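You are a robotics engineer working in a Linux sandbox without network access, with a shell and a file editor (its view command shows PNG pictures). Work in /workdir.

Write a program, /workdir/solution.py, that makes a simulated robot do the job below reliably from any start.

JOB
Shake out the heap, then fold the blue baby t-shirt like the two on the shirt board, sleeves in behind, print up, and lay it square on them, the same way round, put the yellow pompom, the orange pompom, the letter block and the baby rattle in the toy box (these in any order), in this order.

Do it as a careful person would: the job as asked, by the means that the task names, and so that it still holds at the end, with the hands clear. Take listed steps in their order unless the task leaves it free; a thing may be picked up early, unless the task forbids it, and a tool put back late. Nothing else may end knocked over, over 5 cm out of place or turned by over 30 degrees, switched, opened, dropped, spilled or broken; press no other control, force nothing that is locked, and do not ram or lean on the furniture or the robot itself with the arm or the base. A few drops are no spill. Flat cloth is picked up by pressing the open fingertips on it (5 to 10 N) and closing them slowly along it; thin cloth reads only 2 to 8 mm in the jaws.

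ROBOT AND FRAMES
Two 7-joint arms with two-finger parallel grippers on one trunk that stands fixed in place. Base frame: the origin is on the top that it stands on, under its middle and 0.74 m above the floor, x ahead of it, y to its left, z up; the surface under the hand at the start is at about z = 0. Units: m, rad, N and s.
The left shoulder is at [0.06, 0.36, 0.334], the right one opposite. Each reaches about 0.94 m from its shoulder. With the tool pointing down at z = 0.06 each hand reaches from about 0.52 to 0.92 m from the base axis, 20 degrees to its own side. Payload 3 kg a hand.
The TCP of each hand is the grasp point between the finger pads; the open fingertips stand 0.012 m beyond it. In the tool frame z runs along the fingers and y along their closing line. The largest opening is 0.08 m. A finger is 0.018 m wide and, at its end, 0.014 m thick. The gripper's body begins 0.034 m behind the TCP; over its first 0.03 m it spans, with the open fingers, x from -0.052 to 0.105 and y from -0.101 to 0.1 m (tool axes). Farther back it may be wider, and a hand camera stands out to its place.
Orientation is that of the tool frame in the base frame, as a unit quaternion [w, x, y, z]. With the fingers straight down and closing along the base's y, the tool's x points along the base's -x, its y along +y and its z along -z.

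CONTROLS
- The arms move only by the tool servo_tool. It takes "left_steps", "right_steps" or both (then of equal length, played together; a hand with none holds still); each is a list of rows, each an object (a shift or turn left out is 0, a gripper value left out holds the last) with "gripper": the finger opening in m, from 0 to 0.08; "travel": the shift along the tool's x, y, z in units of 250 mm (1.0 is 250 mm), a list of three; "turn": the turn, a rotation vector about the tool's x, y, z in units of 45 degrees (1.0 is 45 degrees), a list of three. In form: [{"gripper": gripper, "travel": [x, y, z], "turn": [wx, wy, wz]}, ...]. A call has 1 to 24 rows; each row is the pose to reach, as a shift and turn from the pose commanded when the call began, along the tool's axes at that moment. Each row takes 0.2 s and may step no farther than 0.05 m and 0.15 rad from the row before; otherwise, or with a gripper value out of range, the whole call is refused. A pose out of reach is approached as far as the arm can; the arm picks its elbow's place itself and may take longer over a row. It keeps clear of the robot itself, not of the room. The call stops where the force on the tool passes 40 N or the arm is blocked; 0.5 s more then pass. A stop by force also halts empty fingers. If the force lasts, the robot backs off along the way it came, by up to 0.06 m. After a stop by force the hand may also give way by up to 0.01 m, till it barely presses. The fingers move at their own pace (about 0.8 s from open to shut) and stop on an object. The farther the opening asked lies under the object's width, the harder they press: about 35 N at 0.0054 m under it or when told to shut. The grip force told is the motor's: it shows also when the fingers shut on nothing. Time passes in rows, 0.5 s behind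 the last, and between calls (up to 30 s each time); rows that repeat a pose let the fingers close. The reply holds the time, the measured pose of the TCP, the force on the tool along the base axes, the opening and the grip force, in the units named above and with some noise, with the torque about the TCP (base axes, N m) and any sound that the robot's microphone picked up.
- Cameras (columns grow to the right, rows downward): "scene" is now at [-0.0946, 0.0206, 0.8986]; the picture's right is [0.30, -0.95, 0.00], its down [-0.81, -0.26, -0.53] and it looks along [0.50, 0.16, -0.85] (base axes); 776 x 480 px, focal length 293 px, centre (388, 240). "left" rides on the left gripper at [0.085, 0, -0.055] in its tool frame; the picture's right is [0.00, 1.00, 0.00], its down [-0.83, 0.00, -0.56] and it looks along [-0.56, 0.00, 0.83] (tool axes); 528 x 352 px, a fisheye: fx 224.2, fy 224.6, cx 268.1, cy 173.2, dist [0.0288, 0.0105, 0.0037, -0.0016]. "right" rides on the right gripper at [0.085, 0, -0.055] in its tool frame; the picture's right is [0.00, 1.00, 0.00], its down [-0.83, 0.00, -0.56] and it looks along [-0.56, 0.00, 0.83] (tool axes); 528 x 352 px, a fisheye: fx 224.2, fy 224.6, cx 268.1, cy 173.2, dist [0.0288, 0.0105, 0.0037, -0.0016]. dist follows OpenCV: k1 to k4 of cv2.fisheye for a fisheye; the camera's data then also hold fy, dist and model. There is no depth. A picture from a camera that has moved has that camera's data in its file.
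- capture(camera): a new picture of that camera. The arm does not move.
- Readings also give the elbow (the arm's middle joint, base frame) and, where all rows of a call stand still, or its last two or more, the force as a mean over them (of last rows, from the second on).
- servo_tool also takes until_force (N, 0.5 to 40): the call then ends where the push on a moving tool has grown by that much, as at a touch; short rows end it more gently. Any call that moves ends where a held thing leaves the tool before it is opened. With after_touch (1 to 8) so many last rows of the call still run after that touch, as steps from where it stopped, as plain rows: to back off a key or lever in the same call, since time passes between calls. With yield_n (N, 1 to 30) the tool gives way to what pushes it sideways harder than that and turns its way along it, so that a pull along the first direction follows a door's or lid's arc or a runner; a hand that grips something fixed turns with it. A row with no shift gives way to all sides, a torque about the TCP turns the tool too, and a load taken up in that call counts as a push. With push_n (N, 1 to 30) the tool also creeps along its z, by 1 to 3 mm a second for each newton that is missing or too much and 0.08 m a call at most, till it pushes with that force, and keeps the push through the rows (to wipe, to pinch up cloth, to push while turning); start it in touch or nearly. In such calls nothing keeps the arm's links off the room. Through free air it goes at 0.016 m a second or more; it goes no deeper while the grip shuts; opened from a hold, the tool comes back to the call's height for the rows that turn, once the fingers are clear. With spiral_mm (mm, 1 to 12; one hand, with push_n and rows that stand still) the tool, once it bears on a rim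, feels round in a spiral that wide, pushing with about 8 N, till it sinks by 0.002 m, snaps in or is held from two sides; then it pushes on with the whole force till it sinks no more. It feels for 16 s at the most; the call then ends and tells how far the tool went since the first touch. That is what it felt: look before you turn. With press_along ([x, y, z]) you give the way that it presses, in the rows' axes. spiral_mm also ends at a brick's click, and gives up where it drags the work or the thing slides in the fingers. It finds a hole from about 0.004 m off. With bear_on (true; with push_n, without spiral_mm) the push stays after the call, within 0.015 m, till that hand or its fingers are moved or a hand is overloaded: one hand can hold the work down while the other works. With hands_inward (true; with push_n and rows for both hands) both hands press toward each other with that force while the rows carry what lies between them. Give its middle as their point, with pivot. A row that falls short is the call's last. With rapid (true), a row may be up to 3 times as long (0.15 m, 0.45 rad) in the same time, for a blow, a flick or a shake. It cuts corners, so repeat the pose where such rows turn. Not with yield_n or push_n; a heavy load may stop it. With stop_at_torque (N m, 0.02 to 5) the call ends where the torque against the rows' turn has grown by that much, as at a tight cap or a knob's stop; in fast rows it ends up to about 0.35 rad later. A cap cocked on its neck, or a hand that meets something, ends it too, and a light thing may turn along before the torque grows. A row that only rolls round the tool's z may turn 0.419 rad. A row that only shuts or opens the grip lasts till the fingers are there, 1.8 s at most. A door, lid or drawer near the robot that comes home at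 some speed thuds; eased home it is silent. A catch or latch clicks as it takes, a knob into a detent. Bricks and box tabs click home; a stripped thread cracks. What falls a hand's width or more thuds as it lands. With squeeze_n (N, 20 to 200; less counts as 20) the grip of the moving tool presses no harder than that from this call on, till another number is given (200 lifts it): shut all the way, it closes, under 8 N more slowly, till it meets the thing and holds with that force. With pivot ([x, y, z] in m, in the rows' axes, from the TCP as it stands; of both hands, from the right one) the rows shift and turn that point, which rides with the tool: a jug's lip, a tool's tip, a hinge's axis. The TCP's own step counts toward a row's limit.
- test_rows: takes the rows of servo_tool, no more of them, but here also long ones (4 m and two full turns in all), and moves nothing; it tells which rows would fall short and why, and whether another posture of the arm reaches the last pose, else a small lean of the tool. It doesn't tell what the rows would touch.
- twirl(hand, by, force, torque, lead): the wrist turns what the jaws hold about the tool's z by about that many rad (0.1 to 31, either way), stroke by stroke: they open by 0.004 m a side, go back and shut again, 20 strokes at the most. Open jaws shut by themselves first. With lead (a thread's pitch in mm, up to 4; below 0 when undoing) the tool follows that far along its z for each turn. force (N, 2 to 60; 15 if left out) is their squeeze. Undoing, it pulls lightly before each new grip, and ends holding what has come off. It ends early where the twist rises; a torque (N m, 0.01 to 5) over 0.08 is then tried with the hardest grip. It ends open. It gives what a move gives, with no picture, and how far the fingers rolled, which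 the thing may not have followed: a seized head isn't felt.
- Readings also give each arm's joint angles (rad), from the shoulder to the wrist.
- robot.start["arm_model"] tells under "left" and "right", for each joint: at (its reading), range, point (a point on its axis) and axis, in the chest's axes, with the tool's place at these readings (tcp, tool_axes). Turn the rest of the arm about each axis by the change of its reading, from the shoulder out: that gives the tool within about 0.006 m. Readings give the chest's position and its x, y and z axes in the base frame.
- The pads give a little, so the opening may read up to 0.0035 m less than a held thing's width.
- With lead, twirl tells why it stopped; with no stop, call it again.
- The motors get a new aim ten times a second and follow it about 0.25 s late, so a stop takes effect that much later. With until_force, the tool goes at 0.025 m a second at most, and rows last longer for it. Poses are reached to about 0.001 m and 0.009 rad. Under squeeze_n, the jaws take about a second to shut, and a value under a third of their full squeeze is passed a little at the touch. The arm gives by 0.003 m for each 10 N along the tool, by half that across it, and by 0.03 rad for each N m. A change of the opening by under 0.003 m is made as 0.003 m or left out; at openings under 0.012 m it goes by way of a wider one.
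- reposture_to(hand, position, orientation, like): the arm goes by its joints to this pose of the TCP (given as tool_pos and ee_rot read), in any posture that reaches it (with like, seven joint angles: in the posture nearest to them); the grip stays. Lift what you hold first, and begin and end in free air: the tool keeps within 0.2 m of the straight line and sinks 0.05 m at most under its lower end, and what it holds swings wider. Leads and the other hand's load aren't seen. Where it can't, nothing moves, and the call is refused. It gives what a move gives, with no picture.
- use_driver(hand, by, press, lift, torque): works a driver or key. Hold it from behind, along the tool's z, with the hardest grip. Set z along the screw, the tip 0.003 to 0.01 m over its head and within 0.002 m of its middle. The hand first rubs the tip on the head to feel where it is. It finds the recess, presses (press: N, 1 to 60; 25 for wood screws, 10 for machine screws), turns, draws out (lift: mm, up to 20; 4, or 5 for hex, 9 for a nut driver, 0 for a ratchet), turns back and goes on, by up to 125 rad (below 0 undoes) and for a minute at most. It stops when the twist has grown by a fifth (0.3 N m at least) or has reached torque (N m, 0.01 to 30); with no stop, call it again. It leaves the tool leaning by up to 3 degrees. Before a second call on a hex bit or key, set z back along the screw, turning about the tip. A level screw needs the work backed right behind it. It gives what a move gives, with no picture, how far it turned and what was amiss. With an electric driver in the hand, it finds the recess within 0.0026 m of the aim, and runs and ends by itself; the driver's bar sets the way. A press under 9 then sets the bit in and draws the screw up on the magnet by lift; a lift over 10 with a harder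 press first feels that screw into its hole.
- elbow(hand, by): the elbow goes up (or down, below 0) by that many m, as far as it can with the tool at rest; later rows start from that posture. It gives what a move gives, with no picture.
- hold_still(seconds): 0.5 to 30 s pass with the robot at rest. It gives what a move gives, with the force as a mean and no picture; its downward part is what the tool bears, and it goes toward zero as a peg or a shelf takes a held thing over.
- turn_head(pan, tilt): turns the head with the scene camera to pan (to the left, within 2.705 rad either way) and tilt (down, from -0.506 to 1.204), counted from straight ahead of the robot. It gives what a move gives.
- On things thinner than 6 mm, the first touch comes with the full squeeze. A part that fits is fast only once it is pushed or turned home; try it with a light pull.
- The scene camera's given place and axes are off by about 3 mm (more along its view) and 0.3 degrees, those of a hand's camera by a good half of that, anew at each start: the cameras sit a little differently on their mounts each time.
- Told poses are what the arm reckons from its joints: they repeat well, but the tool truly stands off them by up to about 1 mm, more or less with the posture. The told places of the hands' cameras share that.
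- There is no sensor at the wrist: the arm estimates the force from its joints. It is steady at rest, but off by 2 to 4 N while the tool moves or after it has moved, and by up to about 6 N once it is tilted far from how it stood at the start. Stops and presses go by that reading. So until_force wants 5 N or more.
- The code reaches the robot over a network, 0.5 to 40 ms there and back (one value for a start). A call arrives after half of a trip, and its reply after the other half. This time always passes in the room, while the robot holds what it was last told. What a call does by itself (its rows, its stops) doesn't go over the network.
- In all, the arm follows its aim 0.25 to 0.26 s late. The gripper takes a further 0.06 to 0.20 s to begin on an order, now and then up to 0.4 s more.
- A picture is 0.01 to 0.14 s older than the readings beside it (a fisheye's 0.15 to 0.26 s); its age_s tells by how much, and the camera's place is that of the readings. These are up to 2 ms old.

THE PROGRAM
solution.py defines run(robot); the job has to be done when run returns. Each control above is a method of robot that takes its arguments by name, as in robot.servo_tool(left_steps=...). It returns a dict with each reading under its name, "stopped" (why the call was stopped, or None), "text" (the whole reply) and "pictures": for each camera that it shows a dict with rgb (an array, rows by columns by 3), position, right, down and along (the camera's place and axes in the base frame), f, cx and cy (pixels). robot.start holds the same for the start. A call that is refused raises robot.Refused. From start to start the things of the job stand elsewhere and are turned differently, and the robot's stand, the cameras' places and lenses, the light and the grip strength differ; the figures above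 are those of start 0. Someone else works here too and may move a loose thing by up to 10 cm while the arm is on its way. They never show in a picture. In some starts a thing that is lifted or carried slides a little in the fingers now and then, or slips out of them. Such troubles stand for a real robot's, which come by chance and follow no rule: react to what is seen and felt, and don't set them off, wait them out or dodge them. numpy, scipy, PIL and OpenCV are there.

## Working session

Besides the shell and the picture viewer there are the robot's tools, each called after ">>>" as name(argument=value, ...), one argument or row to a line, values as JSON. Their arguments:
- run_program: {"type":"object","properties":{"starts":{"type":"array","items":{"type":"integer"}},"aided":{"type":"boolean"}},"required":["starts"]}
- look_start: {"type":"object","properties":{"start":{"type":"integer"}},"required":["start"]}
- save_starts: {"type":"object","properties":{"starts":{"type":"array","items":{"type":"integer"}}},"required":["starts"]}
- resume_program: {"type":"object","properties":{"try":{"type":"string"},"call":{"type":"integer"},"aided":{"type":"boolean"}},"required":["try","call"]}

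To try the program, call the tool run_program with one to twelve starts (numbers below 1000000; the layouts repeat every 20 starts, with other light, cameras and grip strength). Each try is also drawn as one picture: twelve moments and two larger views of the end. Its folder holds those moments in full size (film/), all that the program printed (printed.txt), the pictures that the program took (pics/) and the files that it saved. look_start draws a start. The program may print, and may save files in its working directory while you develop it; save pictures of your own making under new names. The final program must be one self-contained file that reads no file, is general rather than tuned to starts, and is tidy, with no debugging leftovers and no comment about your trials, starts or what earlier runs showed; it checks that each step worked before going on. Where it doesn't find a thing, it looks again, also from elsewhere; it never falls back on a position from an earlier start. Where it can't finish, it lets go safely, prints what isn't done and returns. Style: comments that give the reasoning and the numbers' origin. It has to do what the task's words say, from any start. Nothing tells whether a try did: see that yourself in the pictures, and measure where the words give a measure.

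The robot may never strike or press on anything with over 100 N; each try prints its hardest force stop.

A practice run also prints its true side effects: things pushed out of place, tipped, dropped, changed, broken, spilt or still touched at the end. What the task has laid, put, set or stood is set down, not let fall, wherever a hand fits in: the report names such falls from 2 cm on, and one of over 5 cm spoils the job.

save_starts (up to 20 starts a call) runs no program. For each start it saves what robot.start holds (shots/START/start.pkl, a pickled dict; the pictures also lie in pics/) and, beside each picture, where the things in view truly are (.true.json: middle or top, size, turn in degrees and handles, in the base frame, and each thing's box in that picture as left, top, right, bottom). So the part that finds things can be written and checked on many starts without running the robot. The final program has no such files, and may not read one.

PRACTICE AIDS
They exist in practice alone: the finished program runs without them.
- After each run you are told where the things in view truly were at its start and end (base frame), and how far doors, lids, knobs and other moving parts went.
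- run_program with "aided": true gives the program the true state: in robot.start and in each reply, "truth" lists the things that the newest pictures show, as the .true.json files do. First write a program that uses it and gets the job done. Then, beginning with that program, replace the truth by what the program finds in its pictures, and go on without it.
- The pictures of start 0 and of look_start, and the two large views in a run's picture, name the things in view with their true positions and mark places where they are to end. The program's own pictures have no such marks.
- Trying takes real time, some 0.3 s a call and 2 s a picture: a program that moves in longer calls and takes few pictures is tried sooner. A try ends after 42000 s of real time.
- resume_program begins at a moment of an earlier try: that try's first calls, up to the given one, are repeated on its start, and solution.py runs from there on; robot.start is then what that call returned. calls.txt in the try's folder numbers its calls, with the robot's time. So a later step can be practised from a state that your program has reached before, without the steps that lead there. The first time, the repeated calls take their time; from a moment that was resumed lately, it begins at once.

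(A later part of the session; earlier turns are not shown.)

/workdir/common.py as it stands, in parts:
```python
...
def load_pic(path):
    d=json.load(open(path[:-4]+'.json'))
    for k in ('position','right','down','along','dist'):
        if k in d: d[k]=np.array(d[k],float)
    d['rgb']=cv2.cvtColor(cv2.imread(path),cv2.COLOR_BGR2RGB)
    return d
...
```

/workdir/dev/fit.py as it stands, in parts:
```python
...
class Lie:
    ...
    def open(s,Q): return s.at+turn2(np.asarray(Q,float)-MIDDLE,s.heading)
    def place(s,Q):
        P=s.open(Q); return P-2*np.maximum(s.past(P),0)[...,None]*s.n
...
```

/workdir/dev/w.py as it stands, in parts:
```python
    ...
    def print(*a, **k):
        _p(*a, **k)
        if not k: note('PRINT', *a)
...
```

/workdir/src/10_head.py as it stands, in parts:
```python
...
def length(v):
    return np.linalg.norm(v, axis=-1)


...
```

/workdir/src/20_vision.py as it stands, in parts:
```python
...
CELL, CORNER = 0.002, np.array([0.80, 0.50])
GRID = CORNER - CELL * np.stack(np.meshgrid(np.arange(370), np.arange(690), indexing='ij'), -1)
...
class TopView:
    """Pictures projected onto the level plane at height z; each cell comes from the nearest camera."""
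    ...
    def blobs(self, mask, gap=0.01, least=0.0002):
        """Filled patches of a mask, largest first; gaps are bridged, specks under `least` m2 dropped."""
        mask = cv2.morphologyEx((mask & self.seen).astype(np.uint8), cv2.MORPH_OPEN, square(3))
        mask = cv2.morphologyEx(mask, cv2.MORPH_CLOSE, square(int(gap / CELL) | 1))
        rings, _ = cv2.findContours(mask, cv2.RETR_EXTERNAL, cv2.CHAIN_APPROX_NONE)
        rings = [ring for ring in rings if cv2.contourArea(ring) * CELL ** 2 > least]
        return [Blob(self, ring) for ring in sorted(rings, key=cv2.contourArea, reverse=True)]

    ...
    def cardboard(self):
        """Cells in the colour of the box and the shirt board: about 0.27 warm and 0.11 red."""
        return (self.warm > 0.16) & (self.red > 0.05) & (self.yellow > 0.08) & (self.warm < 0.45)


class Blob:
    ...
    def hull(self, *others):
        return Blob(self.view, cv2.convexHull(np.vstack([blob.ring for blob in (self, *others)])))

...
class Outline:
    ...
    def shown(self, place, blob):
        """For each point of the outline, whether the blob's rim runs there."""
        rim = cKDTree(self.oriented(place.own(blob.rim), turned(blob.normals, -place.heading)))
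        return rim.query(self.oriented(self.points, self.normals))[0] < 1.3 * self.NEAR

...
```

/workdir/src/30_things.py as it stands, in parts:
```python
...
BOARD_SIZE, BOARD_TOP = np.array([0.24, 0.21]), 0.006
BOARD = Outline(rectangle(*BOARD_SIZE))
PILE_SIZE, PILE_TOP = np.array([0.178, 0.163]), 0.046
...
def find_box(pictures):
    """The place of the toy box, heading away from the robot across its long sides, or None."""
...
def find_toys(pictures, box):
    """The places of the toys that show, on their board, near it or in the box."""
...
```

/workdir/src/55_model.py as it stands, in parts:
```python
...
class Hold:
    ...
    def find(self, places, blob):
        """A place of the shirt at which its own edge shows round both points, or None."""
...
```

View /workdir/pics/a.png

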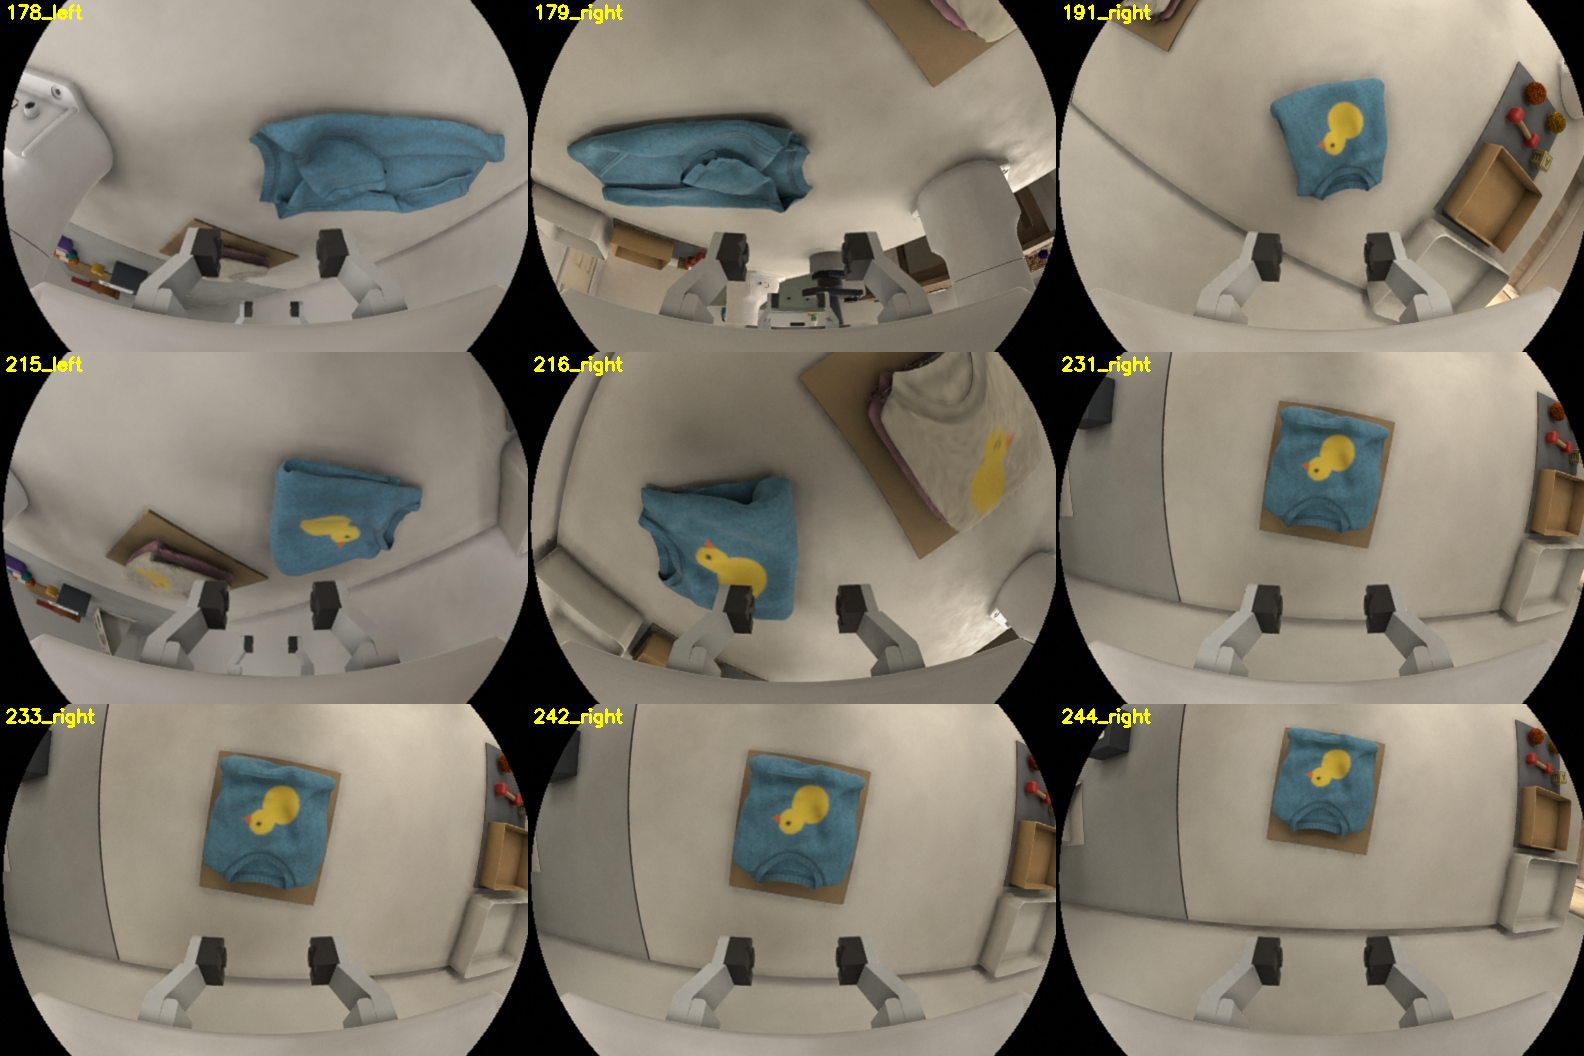

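```bash
cd /workdir; python3 - <<'E'
import re,json,numpy as np
np.set_printoptions(precision=3,suppress=True)
for s in (0,2,5,7,11,17):
    last=None;first=None
    for l in open(f'runs/037_start{s}/log.txt'):
        if 'truth' in l[:14]: last=json.loads(l.split('truth',1)[1])
        m=re.match(r'side (-?1) edges \[.*?\] \[(.*?)\] ([-\d.]+)',l)
        if m:
            at=np.array(m[2].split(),float); h=np.radians(float(m[3]))
            if first is None: first=(at,h); print('start',s)
            R=np.array([[np.cos(first[1]),np.sin(first[1])],[-np.sin(first[1]),np.cos(first[1])]])
            own=lambda p:R@(np.array(p[:2])-first[0])+(0.17,0)
            print(m[1].rjust(2),'neck',own(last['neck']),'est neck',own(at+0.158*np.array([np.cos(h),np.sin(h)])),'dh',round(np.degrees(h-first[1]),1),'own',*[own(c) for c in last['own_corners']],'top',last['top_z'])
E
```

```text
start 0
 1 neck [0.335 0.002] est neck [ 0.328 -0.   ] dh 0.0 own [ 0.    -0.119] [0.011 0.115] [0.285 0.119] [ 0.256 -0.196] top 0.029
 1 neck [0.332 0.005] est neck [0.325 0.016] dh 1.2 own [-0.001 -0.118] [0.018 0.028] [0.274 0.118] [ 0.253 -0.195] top 0.029
 1 neck [0.333 0.004] est neck [0.326 0.015] dh 0.9 own [-0.001 -0.118] [0.02  0.029] [0.275 0.048] [ 0.253 -0.195] top 0.032
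-1 neck [0.333 0.004] est neck [0.326 0.015] dh 0.9 own [-0.001 -0.118] [0.02  0.029] [0.275 0.048] [ 0.253 -0.195] top 0.032
-1 neck [0.332 0.002] est neck [ 0.325 -0.008] dh 0.3 own [-0.003 -0.041] [0.022 0.028] [0.276 0.052] [0.251 0.024] top 0.032
start 2
 1 neck [0.327 0.004] est neck [ 0.328 -0.   ] dh 0.0 own [-0.001 -0.116] [0.005 0.116] [0.259 0.198] [ 0.249 -0.192] top 0.021
 1 neck [0.326 0.004] est neck [ 0.329 -0.004] dh 1.3 own [-0.001 -0.116] [0.013 0.03 ] [0.242 0.198] [ 0.248 -0.191] top 0.028
 1 neck [0.326 0.004] est neck [0.326 0.023] dh 2.8 own [-0.001 -0.116] [0.023 0.014] [ 0.25  -0.026] [ 0.248 -0.191] top 0.031
-1 neck [0.326 0.004] est neck [0.326 0.023] dh 2.8 own [-0.001 -0.116] [0.023 0.014] [ 0.25  -0.026] [ 0.248 -0.191] top 0.031
-1 neck [ 0.326 -0.003] est neck [0.328 0.016] dh -1.0 own [-0.001 -0.061] [0.025 0.011] [ 0.249 -0.032] [0.255 0.037] top 0.032
-1 neck [ 0.326 -0.003] est neck [0.328 0.007] dh -1.5 own [ 0.004 -0.028] [0.022 0.009] [ 0.249 -0.032] [0.253 0.036] top 0.032
start 5
 1 neck [ 0.324 -0.008] est neck [0.328 0.   ] dh 0.0 own [-0.005 -0.115] [0.007 0.128] [0.245 0.149] [ 0.25  -0.205] top 0.026
 1 neck [ 0.325 -0.01 ] est neck [0.33  0.002] dh -0.4 own [-0.005 -0.115] [0.027 0.13 ] [0.239 0.015] [ 0.25  -0.205] top 0.033
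 1 neck [ 0.325 -0.01 ] est neck [0.329 0.001] dh -1.6 own [-0.007 -0.113] [0.027 0.036] [0.237 0.017] [ 0.249 -0.205] top 0.032
-1 neck [ 0.325 -0.01 ] est neck [0.329 0.001] dh -1.6 own [-0.007 -0.113] [0.027 0.036] [0.237 0.017] [ 0.249 -0.205] top 0.032
-1 neck [ 0.322 -0.015] est neck [ 0.328 -0.004] dh -4.1 own [ 0.003 -0.059] [0.026 0.035] [0.237 0.016] [ 0.227 -0.205] top 0.032
-1 neck [ 0.322 -0.015] est neck [ 0.326 -0.025] dh -2.8 own [ 0.003 -0.06 ] [0.026 0.035] [0.238 0.013] [0.251 0.04 ] top 0.037
start 7
 1 neck [0.328 0.005] est neck [0.328 0.   ] dh 0.0 own [-0.002 -0.119] [0.001 0.117] [0.255 0.181] [ 0.238 -0.148] top 0.028
 1 neck [0.328 0.005] est neck [0.322 0.005] dh 0.2 own [-0.002 -0.119] [0.004 0.072] [ 0.254 -0.006] [ 0.238 -0.148] top 0.026
-1 neck [0.328 0.005] est neck [0.322 0.005] dh 0.2 own [-0.002 -0.119] [0.004 0.072] [ 0.254 -0.006] [ 0.238 -0.148] top 0.026
-1 neck [0.322 0.002] est neck [0.322 0.008] dh -2.5 own [ 0.005 -0.035] [-0.004  0.06 ] [ 0.25  -0.008] [ 0.222 -0.147] top 0.032
-1 neck [0.323 0.002] est neck [ 0.32  -0.002] dh -0.7 own [ 0.011 -0.02 ] [-0.004  0.06 ] [ 0.247 -0.006] [ 0.226 -0.008] top 0.038
start 11
 1 neck [0.334 0.003] est neck [0.328 0.   ] dh 0.0 own [ 0.002 -0.115] [0.009 0.127] [0.253 0.195] [ 0.246 -0.139] top 0.024
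 1 neck [0.333 0.003] est neck [0.331 0.002] dh -2.1 own [ 0.002 -0.115] [0.033 0.131] [0.261 0.012] [ 0.246 -0.139] top 0.025
 1 neck [0.333 0.003] est neck [0.328 0.006] dh -1.9 own [-0.001 -0.111] [0.025 0.072] [0.26  0.012] [ 0.245 -0.139] top 0.027
-1 neck [0.333 0.003] est neck [0.328 0.006] dh -1.9 own [-0.001 -0.111] [0.025 0.072] [0.26  0.012] [ 0.245 -0.139] top 0.027
-1 neck [ 0.33 -0.  ] est neck [0.326 0.011] dh -1.8 own [ 0.01  -0.023] [0.024 0.07 ] [0.259 0.013] [ 0.231 -0.135] top 0.027
-1 neck [ 0.329 -0.002] est neck [0.326 0.016] dh -3.3 own [ 0.015 -0.015] [0.024 0.07 ] [0.256 0.014] [ 0.236 -0.02 ] top 0.032
-1 neck [ 0.328 -0.002] est neck [0.325 0.014] dh -3.3 own [ 0.012 -0.006] [0.022 0.067] [0.255 0.013] [ 0.235 -0.021] top 0.032
-1 neck [ 0.325 -0.005] est neck [0.327 0.031] dh -0.3 own [ 0.009 -0.008] [0.022 0.064] [0.252 0.011] [ 0.232 -0.023] top 0.031
-1 neck [ 0.331 -0.   ] est neck [0.325 0.006] dh -2.3 own [ 0.009 -0.008] [0.023 0.064] [0.254 0.011] [ 0.239 -0.021] top 0.032
start 17
 1 neck [ 0.331 -0.003] est neck [ 0.328 -0.   ] dh 0.0 own [ 0.001 -0.115] [-0.003  0.127] [0.261 0.194] [ 0.232 -0.123] top 0.027
 1 neck [ 0.33  -0.002] est neck [0.329 0.005] dh -0.1 own [ 0.001 -0.115] [-0.004  0.075] [ 0.261 -0.009] [ 0.232 -0.123] top 0.027
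-1 neck [ 0.33  -0.002] est neck [0.329 0.005] dh -0.1 own [ 0.001 -0.115] [-0.004  0.075] [ 0.261 -0.009] [ 0.232 -0.123] top 0.027
-1 neck [ 0.328 -0.005] est neck [0.327 0.009] dh -1.1 own [-0.001 -0.067] [-0.006  0.073] [ 0.257 -0.01 ] [ 0.22 -0.12] top 0.027
-1 neck [ 0.328 -0.006] est neck [ 0.325 -0.008] dh -0.3 own [-0.    -0.052] [-0.006  0.073] [ 0.252 -0.007] [ 0.222 -0.03 ] top 0.033
```

```bash
cd /workdir; cp -r src bak/src_037; cat common.py | head -30; grep -n -E 'pic|SETBACK' runs/037_start11/log.txt | awk -F'#' '$2+0>=295 && $2+0<=316' | cut -c1-80; ls runs/037_start11/pics | grep png | sed -n '50,70p' | tr '\n' ' '; echo; python3 - <<'E'
import re
for s,lo,hi in ((5,296,345),):
    import glob,os
    files=sorted(f for f in glob.glob(f'/workdir/runs/037_start{s}/pics/*.png') if '/000_' not in f); k=0
    for l in open(f'/workdir/runs/037_start{s}/log.txt'):
        m=re.match(r'\s+#(\d+) pic',l)
        if m:
            if lo<=int(m[1])<=hi: print(m[1],os.path.basename(files[k]),end='; ')
            k+=1
E
```

```text
import numpy as np, cv2, json, pickle
def load_pic(path):
    d=json.load(open(path[:-4]+'.json'))
    for k in ('position','right','down','along','dist'):
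        if k in d: d[k]=np.array(d[k],float)
    d['rgb']=cv2.cvtColor(cv2.imread(path),cv2.COLOR_BGR2RGB)
    return d
def project(p,P):
    P=np.asarray(P,float); d=P-p['position']
    x=d@p['right']; y=d@p['down']; z=d@p['along']
    if p.get('model')=='fisheye':
        r=np.hypot(x,y); th=np.arctan2(r,z); k=p['dist']; t2=th*th
        td=th*(1+t2*(k[0]+t2*(k[1]+t2*(k[2]+t2*k[3]))))
        s=td/np.maximum(r,1e-9)
        return np.stack([p['cx']+p['f']*x*s,p['cy']+p['fy']*y*s],-1)
    z=np.maximum(z,1e-6)
    return np.stack([p['cx']+p['f']*x/z,p['cy']+p['f']*y/z],-1)
def ortho(p,x0,x1,y0,y1,z=0,res=0.001):
    xs=np.arange(x1,x0,-res); ys=np.arange(y1,y0,-res)
    X,Y=np.meshgrid(xs,ys,indexing='ij')
    uv=project(p,np.stack([X,Y,np.full_like(X,z)],-1)).astype(np.float32)
    return cv2.remap(p['rgb'],uv[...,0]-0.5,uv[...,1]-0.5,cv2.INTER_CUBIC)
def grid(im,x1,y1,res,step=0.1):
    im=im.copy();H,W=im.shape[:2]
    for x in np.arange(-1,1.5,step):
        r=int(round((x1-x)/res))
        if 0<=r<H: cv2.line(im,(0,r),(8,r),(255,0,0),1); cv2.putText(im,f'{x:.2f}',(9,r+4),0,0.35,(255,0,0),1)
    for y in np.arange(-1,1,step):
        c=int(round((y1-y)/res))
        if 0<=c<W: cv2.line(im,(c,0),(c,8),(255,0,0),1); cv2.putText(im,f'{y:.2f}',(c-14,19),0,0.35,(255,0,0),1)
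358:   #297 pic right
362:   #299 pic right
365:   #301 pic right
368:   #303 pic right
375:   #309 pic scene
379:   #311 pic right
382:   #313 pic right
385:   #315 pic right
297_right.png 299_right.png 304_left.png 305_right.png 317_right.png 319_right.png 324_left.png 325_right.png 337_right.png 339_right.png 341_right.png 343_right.png 350_scene.png 352_right.png 354_right.png 356_right.png 360_right.png 361_left.png 364_right.png 371_left.png 377_right.png 
300 338_left.png; 305 344_right.png; 306 345_left.png; 307 346_left.png; 310 349_right.png; 316 355_right.png; 317 356_left.png; 318 357_scene.png; 324 363_right.png; 325 364_left.png; 326 365_left.png; 329 368_right.png; 332 371_right.png; 338 378_right.png; 339 379_left.png; 340 380_left.png; 343 383_right.png; 
```

```bash
cd /workdir; python3 - <<'E'
import cv2,numpy as np
fs=['037_start11/pics/339_right','037_start11/pics/341_right','037_start5/pics/344_right','037_start5/pics/349_right','037_start5/pics/355_right','037_start5/pics/356_left']
ims=[cv2.imread(f'runs/{f}.png') for f in fs]
cv2.imwrite('pics/a.png',np.vstack([np.hstack(ims[:3]),np.hstack(ims[3:])]))
E
cat > dev/t_pile.py <<'E'
import glob,sys
for f in sorted(glob.glob('/workdir/src/[1-3]*.py')): exec(open(f).read())
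from common import load_pic
for n in (319,339,341,343,352):
    p=load_pic(glob.glob(f'runs/037_start11/pics/{n}_*.png')[0]); view,top=TopView([p],0.005),TopView([p],PILE_TOP)
    for duck in top.blobs(top.duck(), least=0.0008):
        pieces = view.blobs(view.cardboard() & (length(GRID - duck.centre) < 0.21), least=0.0004)
        if pieces:
            board=pieces[0].hull(*pieces); place=BOARD.find(board)[0]
            print(n,duck.centre,[round(q.area,4) for q in pieces],board.area/BOARD_SIZE.prod(),BOARD.shown(place, board).mean(),length(duck.centre-place.at))
E
PYTHONPATH=. python3 dev/t_pile.py
```

```text
Traceback (most recent call last):
  File "/workdir/dev/t_pile.py", line 2, in <module>
    for f in sorted(glob.glob('/workdir/src/[1-3]*.py')): exec(open(f).read())
                                                          ~~~~^^^^^^^^^^^^^^^^
  File "<string>", line 11, in <module>
ModuleNotFoundError: No module named 'cv2'
```

View /workdir/pics/a.png

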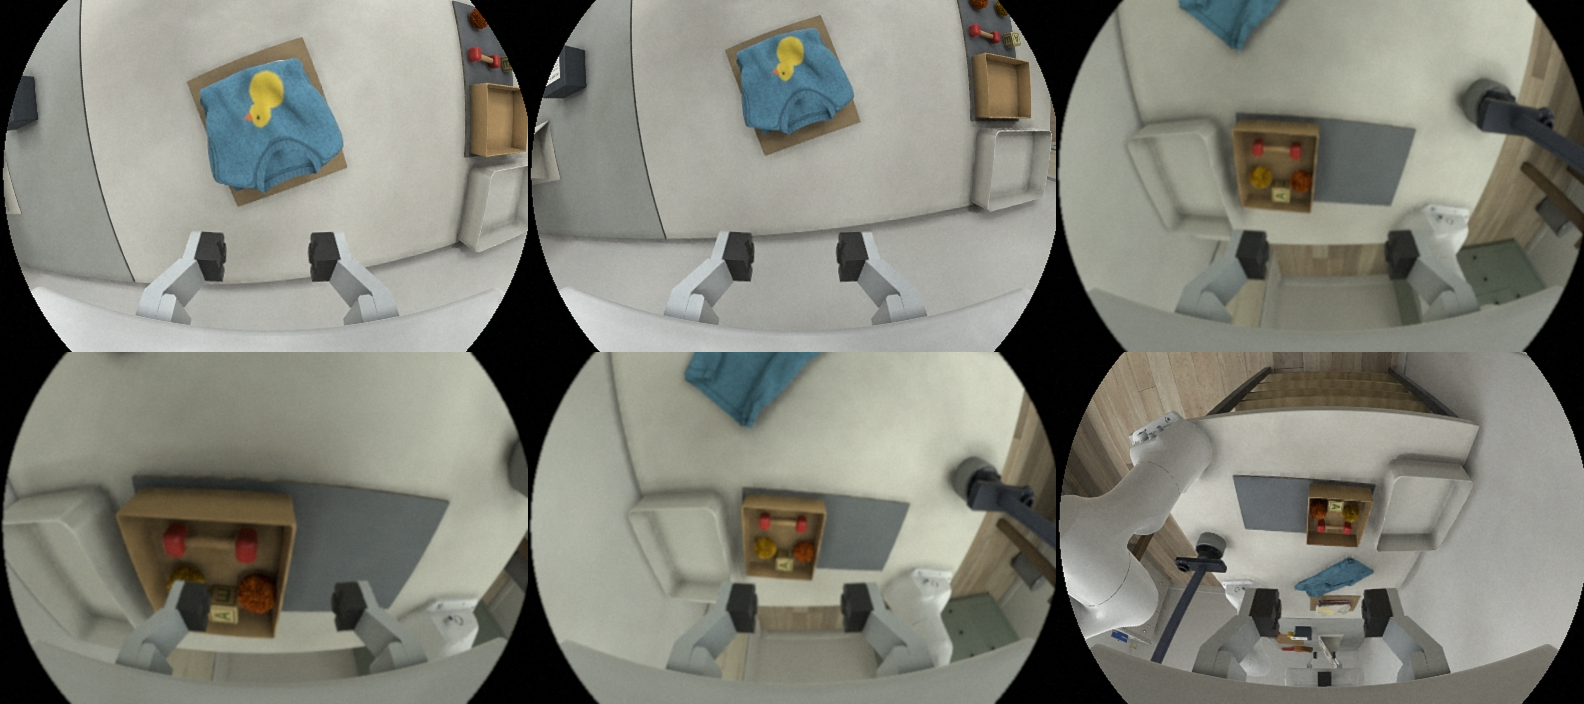

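```bash
cd /workdir; sed -i '1a sys.path.insert(0,"/workdir")' dev/t_pile.py; python3 dev/t_pile.py; cat > dev/t_blk.py <<'E'
import glob,sys
sys.path.insert(0,"/workdir")
for f in sorted(glob.glob('/workdir/src/[1-3]*.py')): exec(open(f).read())
from common import load_pic
np.set_printoptions(precision=3,suppress=True)
tiles=[]
for n in (338,344,345,355,356,363,378):
    p=load_pic(glob.glob(f'runs/037_start5/pics/{n}_*.png')[0]); box=find_box([p]) or box
    f=find_toys([p],box); print(n,box.at,{t.name:box.own(v.at) for t,v in f.items()})
    v=TopView([p],0.025); r,c=np.round((CORNER-box.at)/CELL).astype(int)
    cut=lambda a:cv2.resize(a[r-50:r+50,c-55:c+55],None,fx=2,fy=2,interpolation=cv2.INTER_NEAREST)
    wood = (v.yellow > 0.07) & (v.yellow < 0.33) & (v.warm > 0)
    tiles.append(np.vstack([cut(np.clip(v.rgb*1.4,0,255).astype(np.uint8)[...,::-1]),cut(np.dstack([wood*120,(wood&(v.yellow-v.red>0.085))*255,wood*0]).astype(np.uint8))]))
cv2.imwrite('pics/a.png',np.hstack(tiles))
E
python3 dev/t_blk.py; grep -n -E '#(29[0-9]|30[0-9]) ' runs/037_start5/log.txt | cut -c1-130
```

```text
319 [ 0.42042746 -0.40233697] [0.0011, 0.001, 0.0006, 0.0005] 0.7130952380952382 0.6333333333333333 0.038526306264755235
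339 [ 0.41774408 -0.40618957] [0.0016, 0.0007, 0.0006] 0.697063492063492 0.6055555555555555 0.040646967841997936
341 [ 0.41441034 -0.40564136] [0.0047, 0.0008] 0.6250000000000001 0.5277777777777778 0.042233725520645436
343 [ 0.42129748 -0.40656134] [0.0049] 0.23746031746031748 0.32222222222222224 0.03635849546347018
352 [ 0.41763981 -0.40580411] [0.0012, 0.0008, 0.0006] 0.607857142857143 0.5666666666666667 0.04021169231781528
363:   #290 pic left
365:   #292 [2609s t=405.6] 8 r:[0.19,0.132,0.14] Fz-0 w64.8 e0.62  
366:   #293 pic right
368:   #294 [2612s t=406.6] 2 r:[0.192,0.131,0.075] Fz1 w64.8 e0.59  
369:   #295 [2618s t=409.2] 5 until_force r:[0.191,0.132,0.028] Fz0 w64.8 e0.57  
370:   #296 [2623s t=410.9] 1 r:[0.191,0.132,0.028] Fz0 w19.9 e0.57  
371:   #297 [2628s t=412.1] 2 r:[0.191,0.132,0.105] Fz-1 w19.9 e0.61  
372:   #299 [2642s t=416.2] 14 r:[0.37,0.176,0.106] Fz0 w19.9 e0.56  
373:   #300 pic left
375:   #301 [2658s t=420.1] 8 until_force r:[0.371,0.176,0.032] Fz1 w19.9 e0.53 stopped in row 8 (right hand): the force on the to
376:   #302 [2662s t=421.2] 1 r:[0.371,0.176,0.032] Fz-0 w55.9 e0.53  
377:   #303 [2666s t=422.4] 3 r:[0.371,0.176,0.14] Fz0 w55.9 e0.58  
378:   #304 [2674s t=425.9] 15 l:[0.385,0.474,0.4] Fz-1 w39.9 e0.62 r:[0.326,-0.006,0.341] Fz-1 w55.9 e0.66  
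379:   #305 pic right
381:   #306 pic left
383:   #307 pic left
385:   #309 [2684s t=428.5] 7 r:[0.353,0.054,0.14] Fz-0 w58.9 e0.63  Traceback (most recent call last):
  File "/workdir/dev/t_blk.py", line 8, in <module>
    p=load_pic(glob.glob(f'runs/037_start5/pics/{n}_*.png')[0]); box=find_box([p]) or box
                                                                                      ^^^
NameError: name 'box' is not defined
```

View /workdir/pics/a.png

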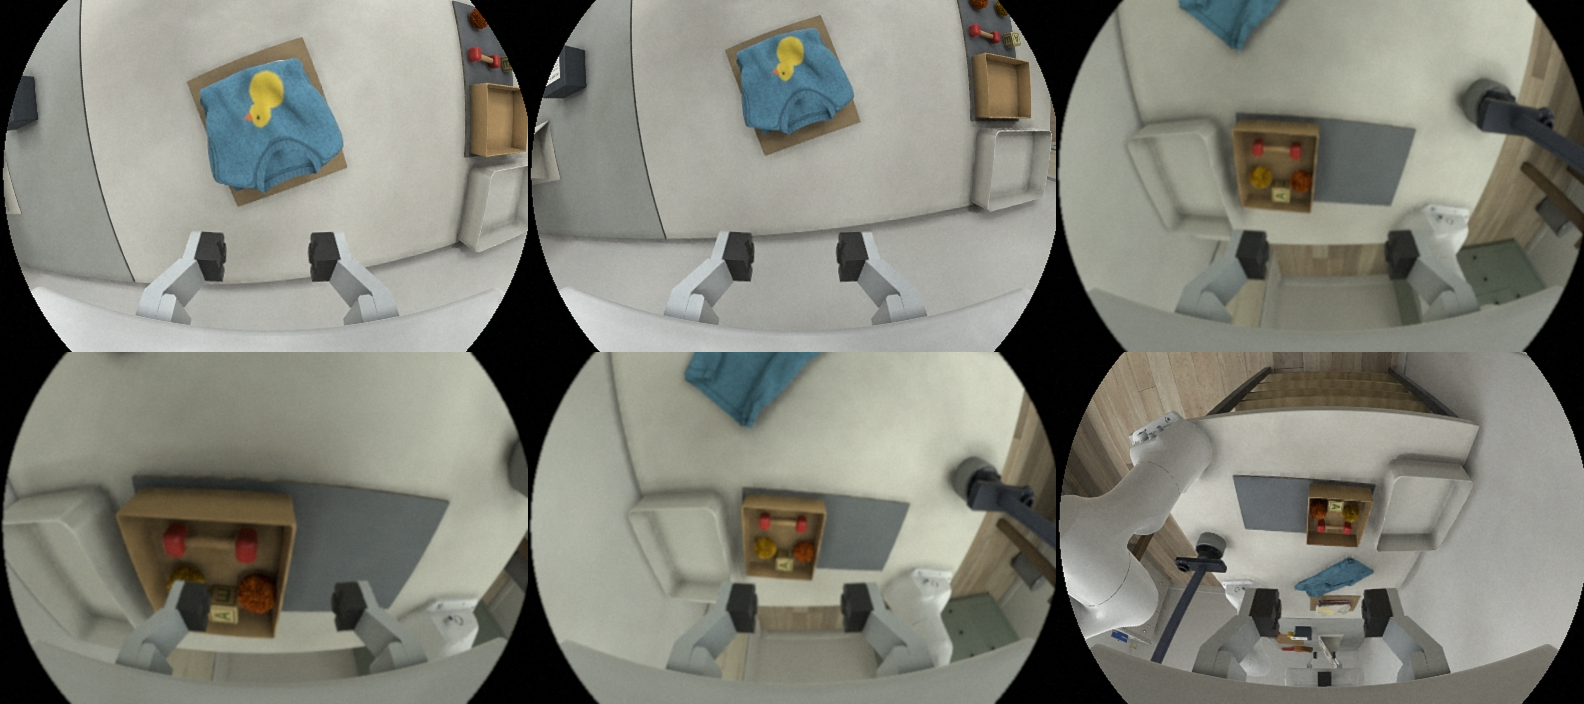

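```bash
cd /workdir; sed -i 's/(338,344,345,355,356,363,378)/(344,345,355,356,363,364,378)/' dev/t_blk.py; sed -i 's/r-50:r+50,c-55:c+55/r-50:r+60,c-55:c+75/' dev/t_blk.py; sed -i 's/^tiles=\[\]/tiles=[]; box=None/' dev/t_blk.py; python3 dev/t_blk.py
```

```text
344 [0.415 0.144] {'yellow pompom': array([0.035, 0.03 ]), 'orange pompom': array([-0.05 ,  0.031]), 'baby rattle': array([ 0.   , -0.038])}
345 [0.416 0.146] {'yellow pompom': array([0.036, 0.014]), 'orange pompom': array([-0.049,  0.017]), 'baby rattle': array([ 0.001, -0.052]), 'letter block': array([-0.054, -0.099])}
355 [0.416 0.146] {'yellow pompom': array([0.032, 0.03 ]), 'orange pompom': array([-0.053,  0.03 ]), 'baby rattle': array([-0.001, -0.039])}
356 [0.416 0.147] {'yellow pompom': array([0.036, 0.014]), 'orange pompom': array([-0.049,  0.015]), 'baby rattle': array([ 0.002, -0.055])}
363 [0.416 0.147] {'yellow pompom': array([0.036, 0.029]), 'orange pompom': array([-0.047,  0.031]), 'baby rattle': array([ 0.001, -0.039])}
364 [0.416 0.147] {'yellow pompom': array([0.036, 0.014]), 'orange pompom': array([-0.049,  0.017]), 'baby rattle': array([ 0.002, -0.053]), 'letter block': array([-0.056, -0.099])}
378 [0.415 0.144] {'yellow pompom': array([0.035, 0.029]), 'orange pompom': array([-0.05,  0.03]), 'baby rattle': array([ 0.   , -0.039])}
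```

View /workdir/pics/a.png

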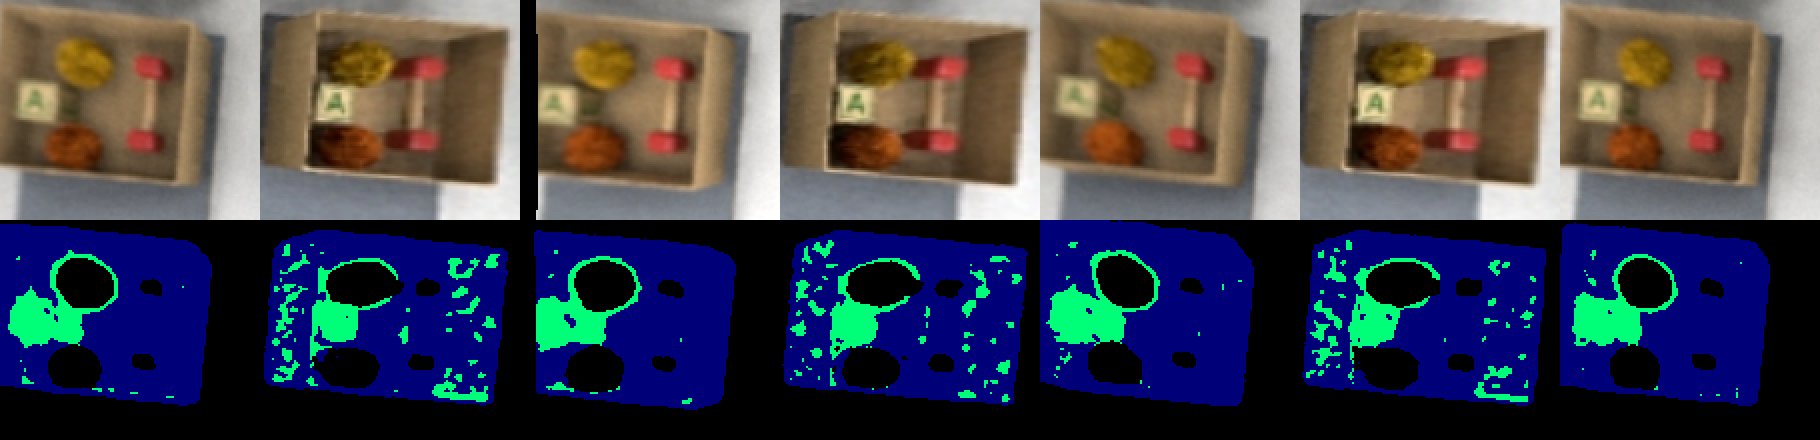

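```bash
cd /workdir; cat t_things.py | head -50; ls shots | tr '\n' ' '; cat dev/t_mock.py mock.py | cut -c1-200
```

```text
import os,glob,sys,time,json; os.chdir('/tmp')
for f in ('10_head','20_vision','30_things'): exec(open(f'/workdir/src/{f}.py').read())
sys.path.insert(0,'/workdir'); import common as C
np.set_printoptions(precision=0,suppress=True,linewidth=200)
PT={0:(0.449,-0.544,3),2:(0.387,-0.342,5),3:(0.483,-0.539,11),5:(0.427,-0.523,-4),7:(0.488,-0.461,37),8:(0.452,-0.326,31),9:(0.444,-0.567,31),10:(0.378,-0.373,-26),11:(0.419,-0.535,29),12:(0.428,-0.46,13),14:(0.396,-0.519,-15),17:(0.444,-0.431,-13),18:(0.349,-0.473,-37)}
def err(p,c,yaw=None,per=360):
    if p is None: return 'NONE'
    e=(p.at-np.array(c[:2]))*1000
    return f'{e[0]:.0f},{e[1]:.0f}'+('' if yaw is None else f'/{wrap(np.degrees(p.heading)-yaw,per):.0f}')
for s in range(20):
    T=json.load(open(f'/workdir/shots/{s}/pics/000_scene.true.json'))['things']
    tb=[t for t in T if t['name']=='toy box' and 'centre' in t][0]
    pp=sorted([t for t in T if t['name']=='pompom'],key=lambda t:-t['centre'][1]); ra=[t for t in T if t['name']=='baby rattle'][0]; bl=[t for t in T if t['name']=='letter block'][0]
    R=f'/workdir/runs/003_start{s}/pics/'; out=f'{s:2d}'
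    for f in ([R+'007_scene.png',R+'003_right.png'] if os.path.exists(R) else [f'/workdir/shots/{s}/pics/000_scene.png']):
        P=[C.load_pic(f)]; b=find_box(P); F=find_toys(P,b or Place(tb['centre'][:2],0))
        out+=f" | box {err(b,tb['centre'],tb['yaw']+90)} y {err(F.get(YELLOW),pp[0]['centre'])} o {err(F.get(ORANGE),pp[1]['centre'])} r {err(F.get(RATTLE),ra['centre'],ra['yaw'],180)} b {err(F.get(BLOCK),bl['centre'],bl['yaw'],90)}"
    if os.path.exists(R):
        out+=' | pile '+' '.join(err(find_pile([C.load_pic(R+f)]),PT[s],PT[s][2]) for f in ('007_scene.png','006_right.png'))
    print(out)
0 1 10 11 12 13 14 15 16 17 18 19 2 3 4 5 6 7 8 9 exec(open('/workdir/mock.py').read())
M=Mock(0); g=Rig(M); d=desk(0); B=Board(g,d); d.place_pile(B.aside()); S=Shirt(g,d); YEL=(230,200,50)
P=Place((0.55,-0.3),np.radians(130)); M.poly=[(P.world(SHIRT.polygon),BLUE)]
blob=attempt('look',S.look); place=SHIRT.find(blob)[0]
attempt('loosen',lambda:S.loosen(blob)); attempt('stretch',lambda:S.stretch_out(blob,0))
ROUNDS=2
P=Place((0.56,-0.16),np.radians(200)); M.poly=[(P.world(SHIRT.polygon),BLUE),(P.world(rectangle(0.05,0.05)+PRINT_AT),YEL)]
attempt('open up',S.open_out)
M.poly=M.poly[:1]
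r=attempt('open',S.open_out)
attempt('side',lambda:S.fold_side(*r,1,2)); attempt('putdown',S.put_down)
M.poly=[(P.world(rectangle(0.34,0.16)+(0.17,0)),BLUE)]
S.open_out=lambda:(P,S.look_closely(P.world((0.17,0)),0.42))
mid=attempt('fold',S.fold)
K=Stacker(S,B); Q=Place(mid,P.heading+np.pi)
M.poly=[(Q.world(BUNDLE.polygon),BLUE),(Q.world(rectangle(0.05,0.05)-(0.03,0)),YEL)]; M.z=0.012
b=attempt('measure',lambda:K.look_at(mid))
print(K.dock(b)[0]**.5)
attempt('stopover',lambda:K.carry_over(b,K.stopovers(b)))
d.place_pile(K.dock(b)[1]); attempt('hop',lambda:K.carry_over(b,[(b.grips,d.pile)]))
# dry run of the program against a kinematic stand-in, to catch coding errors
import os,glob,sys,pickle,json,traceback; os.chdir('/tmp')
for f in sorted(glob.glob('/workdir/src/[1-8]*.py')): exec(open(f).read())
sys.path.insert(0,'/workdir'); import common as C
np.set_printoptions(precision=3,suppress=True,linewidth=200)
note=print; LANE=0
src=open('/workdir/t_plan.py').read(); exec(src[src.index('PT='):src.index('if __name__')])
class Mock:
    class Refused(Exception): pass
    def __init__(s,st=0):
        s.start=pickle.load(open(f'/workdir/shots/{st}/start.pkl','rb')); s.st={k:v for k,v in s.start.items() if k!='pictures'}
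        s.poly=None; s.z=0.004; s.rows=0; s.calls=0
        s.P={h:(np.array(s.st[h+'_tool_pos']),STRAIGHT_DOWN.copy()) for h in HANDS}
    def rep(s,**k):
        for h in HANDS:
            s.st[h+'_tool_pos']=s.P[h][0].tolist(); x,y,z,w=Rotation.from_matrix(s.P[h][1]).as_quat(); s.st[h+'_ee_rot']=[w,x,y,z]
        s.calls+=1
        return {**s.st,'stopped':None,'text':'every row is in reach',**k}
    def turn_head(s,**k): return s.rep()
    def reposture_to(s,hand,position,orientation,like):
        w,x,y,z=orientation; s.P[hand]=(np.array(position),Rotation.from_quat([x,y,z,w]).as_matrix()); return s.rep()
    def hold_still(s,**k): return s.rep()
    def test_rows(s,**k): return {'text':'every row is in reach'}
    def servo_tool(s,left_steps=None,right_steps=None,rapid=False,**k):
        for h,rows in zip(HANDS,(left_steps,right_steps)):
            if not rows: continue
            assert len(rows)<=24
            p,R=s.P[h]; lp,lR=p,R
            for r in rows:
                q=p+R@np.array(r.get('travel',[0,0,0]))*0.25; Q=R@Rotation.from_rotvec(np.array(r.get('turn',[0,0,0]))*np.pi/4).as_matrix()
                m=3 if rapid else 1
                if length(q-lp)>0.05*m or Rotation.from_matrix(lR.T@Q).magnitude()>0.15*m: raise s.Refused(f'row too long {length(q-lp)}')
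                lp,lR=q,Q
                if 'gripper' in r: assert 0<=r['gripper']<=0.08; s.st[h+'_gripper_width']=max(r['gripper'],0.004)
            lp=lp.copy(); lp[2]=max(lp[2],0.012); s.P[h]=(lp,lR)
        s.rows+=len(left_steps or right_steps)+2.5
        return s.rep()
    def capture(s,camera):
        p=dict(s.start['pictures'][camera])
        if camera!='scene':
            t,R=s.P[camera]; p.update(position=t+R@[0.085,0,-0.055],right=R@[0,1,0],down=R@[-0.83,0,-0.56],along=R@[-0.56,0,0.83])
        im=np.full(p['rgb'].shape,150,np.uint8)
        for poly,col in s.poly:
            q=edge_points(poly,0.004)[0]; u,v=project(p,np.c_[q,np.full(len(q),s.z)])
            cv2.fillPoly(im,[np.round(np.c_[u-0.5,v-0.5]*16).astype(np.int32)],col,shift=4)
        p['rgb']=im; return s.rep(pictures={camera:p})
BLUE=(60,100,130)
def attempt(name,f):
    r0=M.rows
    try: r=f(); print('OK',name,round((M.rows-r0)*0.2,1),'s'); return r
    except (Setback,GiveUp) as e: print('setback',name,e)
    except Exception: print('ERROR',name); traceback.print_exc()
if False:
    M=Mock(0); g=Rig(M); d=desk(0); S=Shirt(g,d)
    P=Place((0.55,-0.3),np.radians(130)); M.poly=[(P.world(SHIRT.polygon),BLUE)]
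    blob=attempt('look',S.look); place=SHIRT.find(blob)[0]
    attempt('loosen',lambda:S.loosen(blob)); attempt('stretch',lambda:S.stretch_out(blob,0))
    for h in HOLDS: print(attempt('lay',lambda:S.lay_out(place,blob,h)))
    P=Place((0.55,-0.06),np.radians(230)); M.poly=[(P.world(SHIRT.polygon),BLUE)]
    attempt('open',S.open_out)
    attempt('sides',lambda:S.fold_sides(P)); attempt('putdown',S.put_down)
    M.poly=[(P.world(rectangle(0.34,0.16)+(0.17,0)),BLUE)]
    place,blob=P,S.look_closely(P); mid=attempt('across',lambda:S.fold_across(place,blob))
    K=Stacker(S); B=Place(mid,P.heading+np.pi); YEL=(230,200,50)
    M.poly=[(B.world(BUNDLE.polygon),BLUE),(B.world(rectangle(0.05,0.05)-(0.03,0)),YEL)]; M.z=0.012
    b=attempt('measure',lambda:K.look_at(mid))
    attempt('tow',lambda:K.tow(b,d.pile)); attempt('slide',lambda:K.slide(b,d.pile))
```

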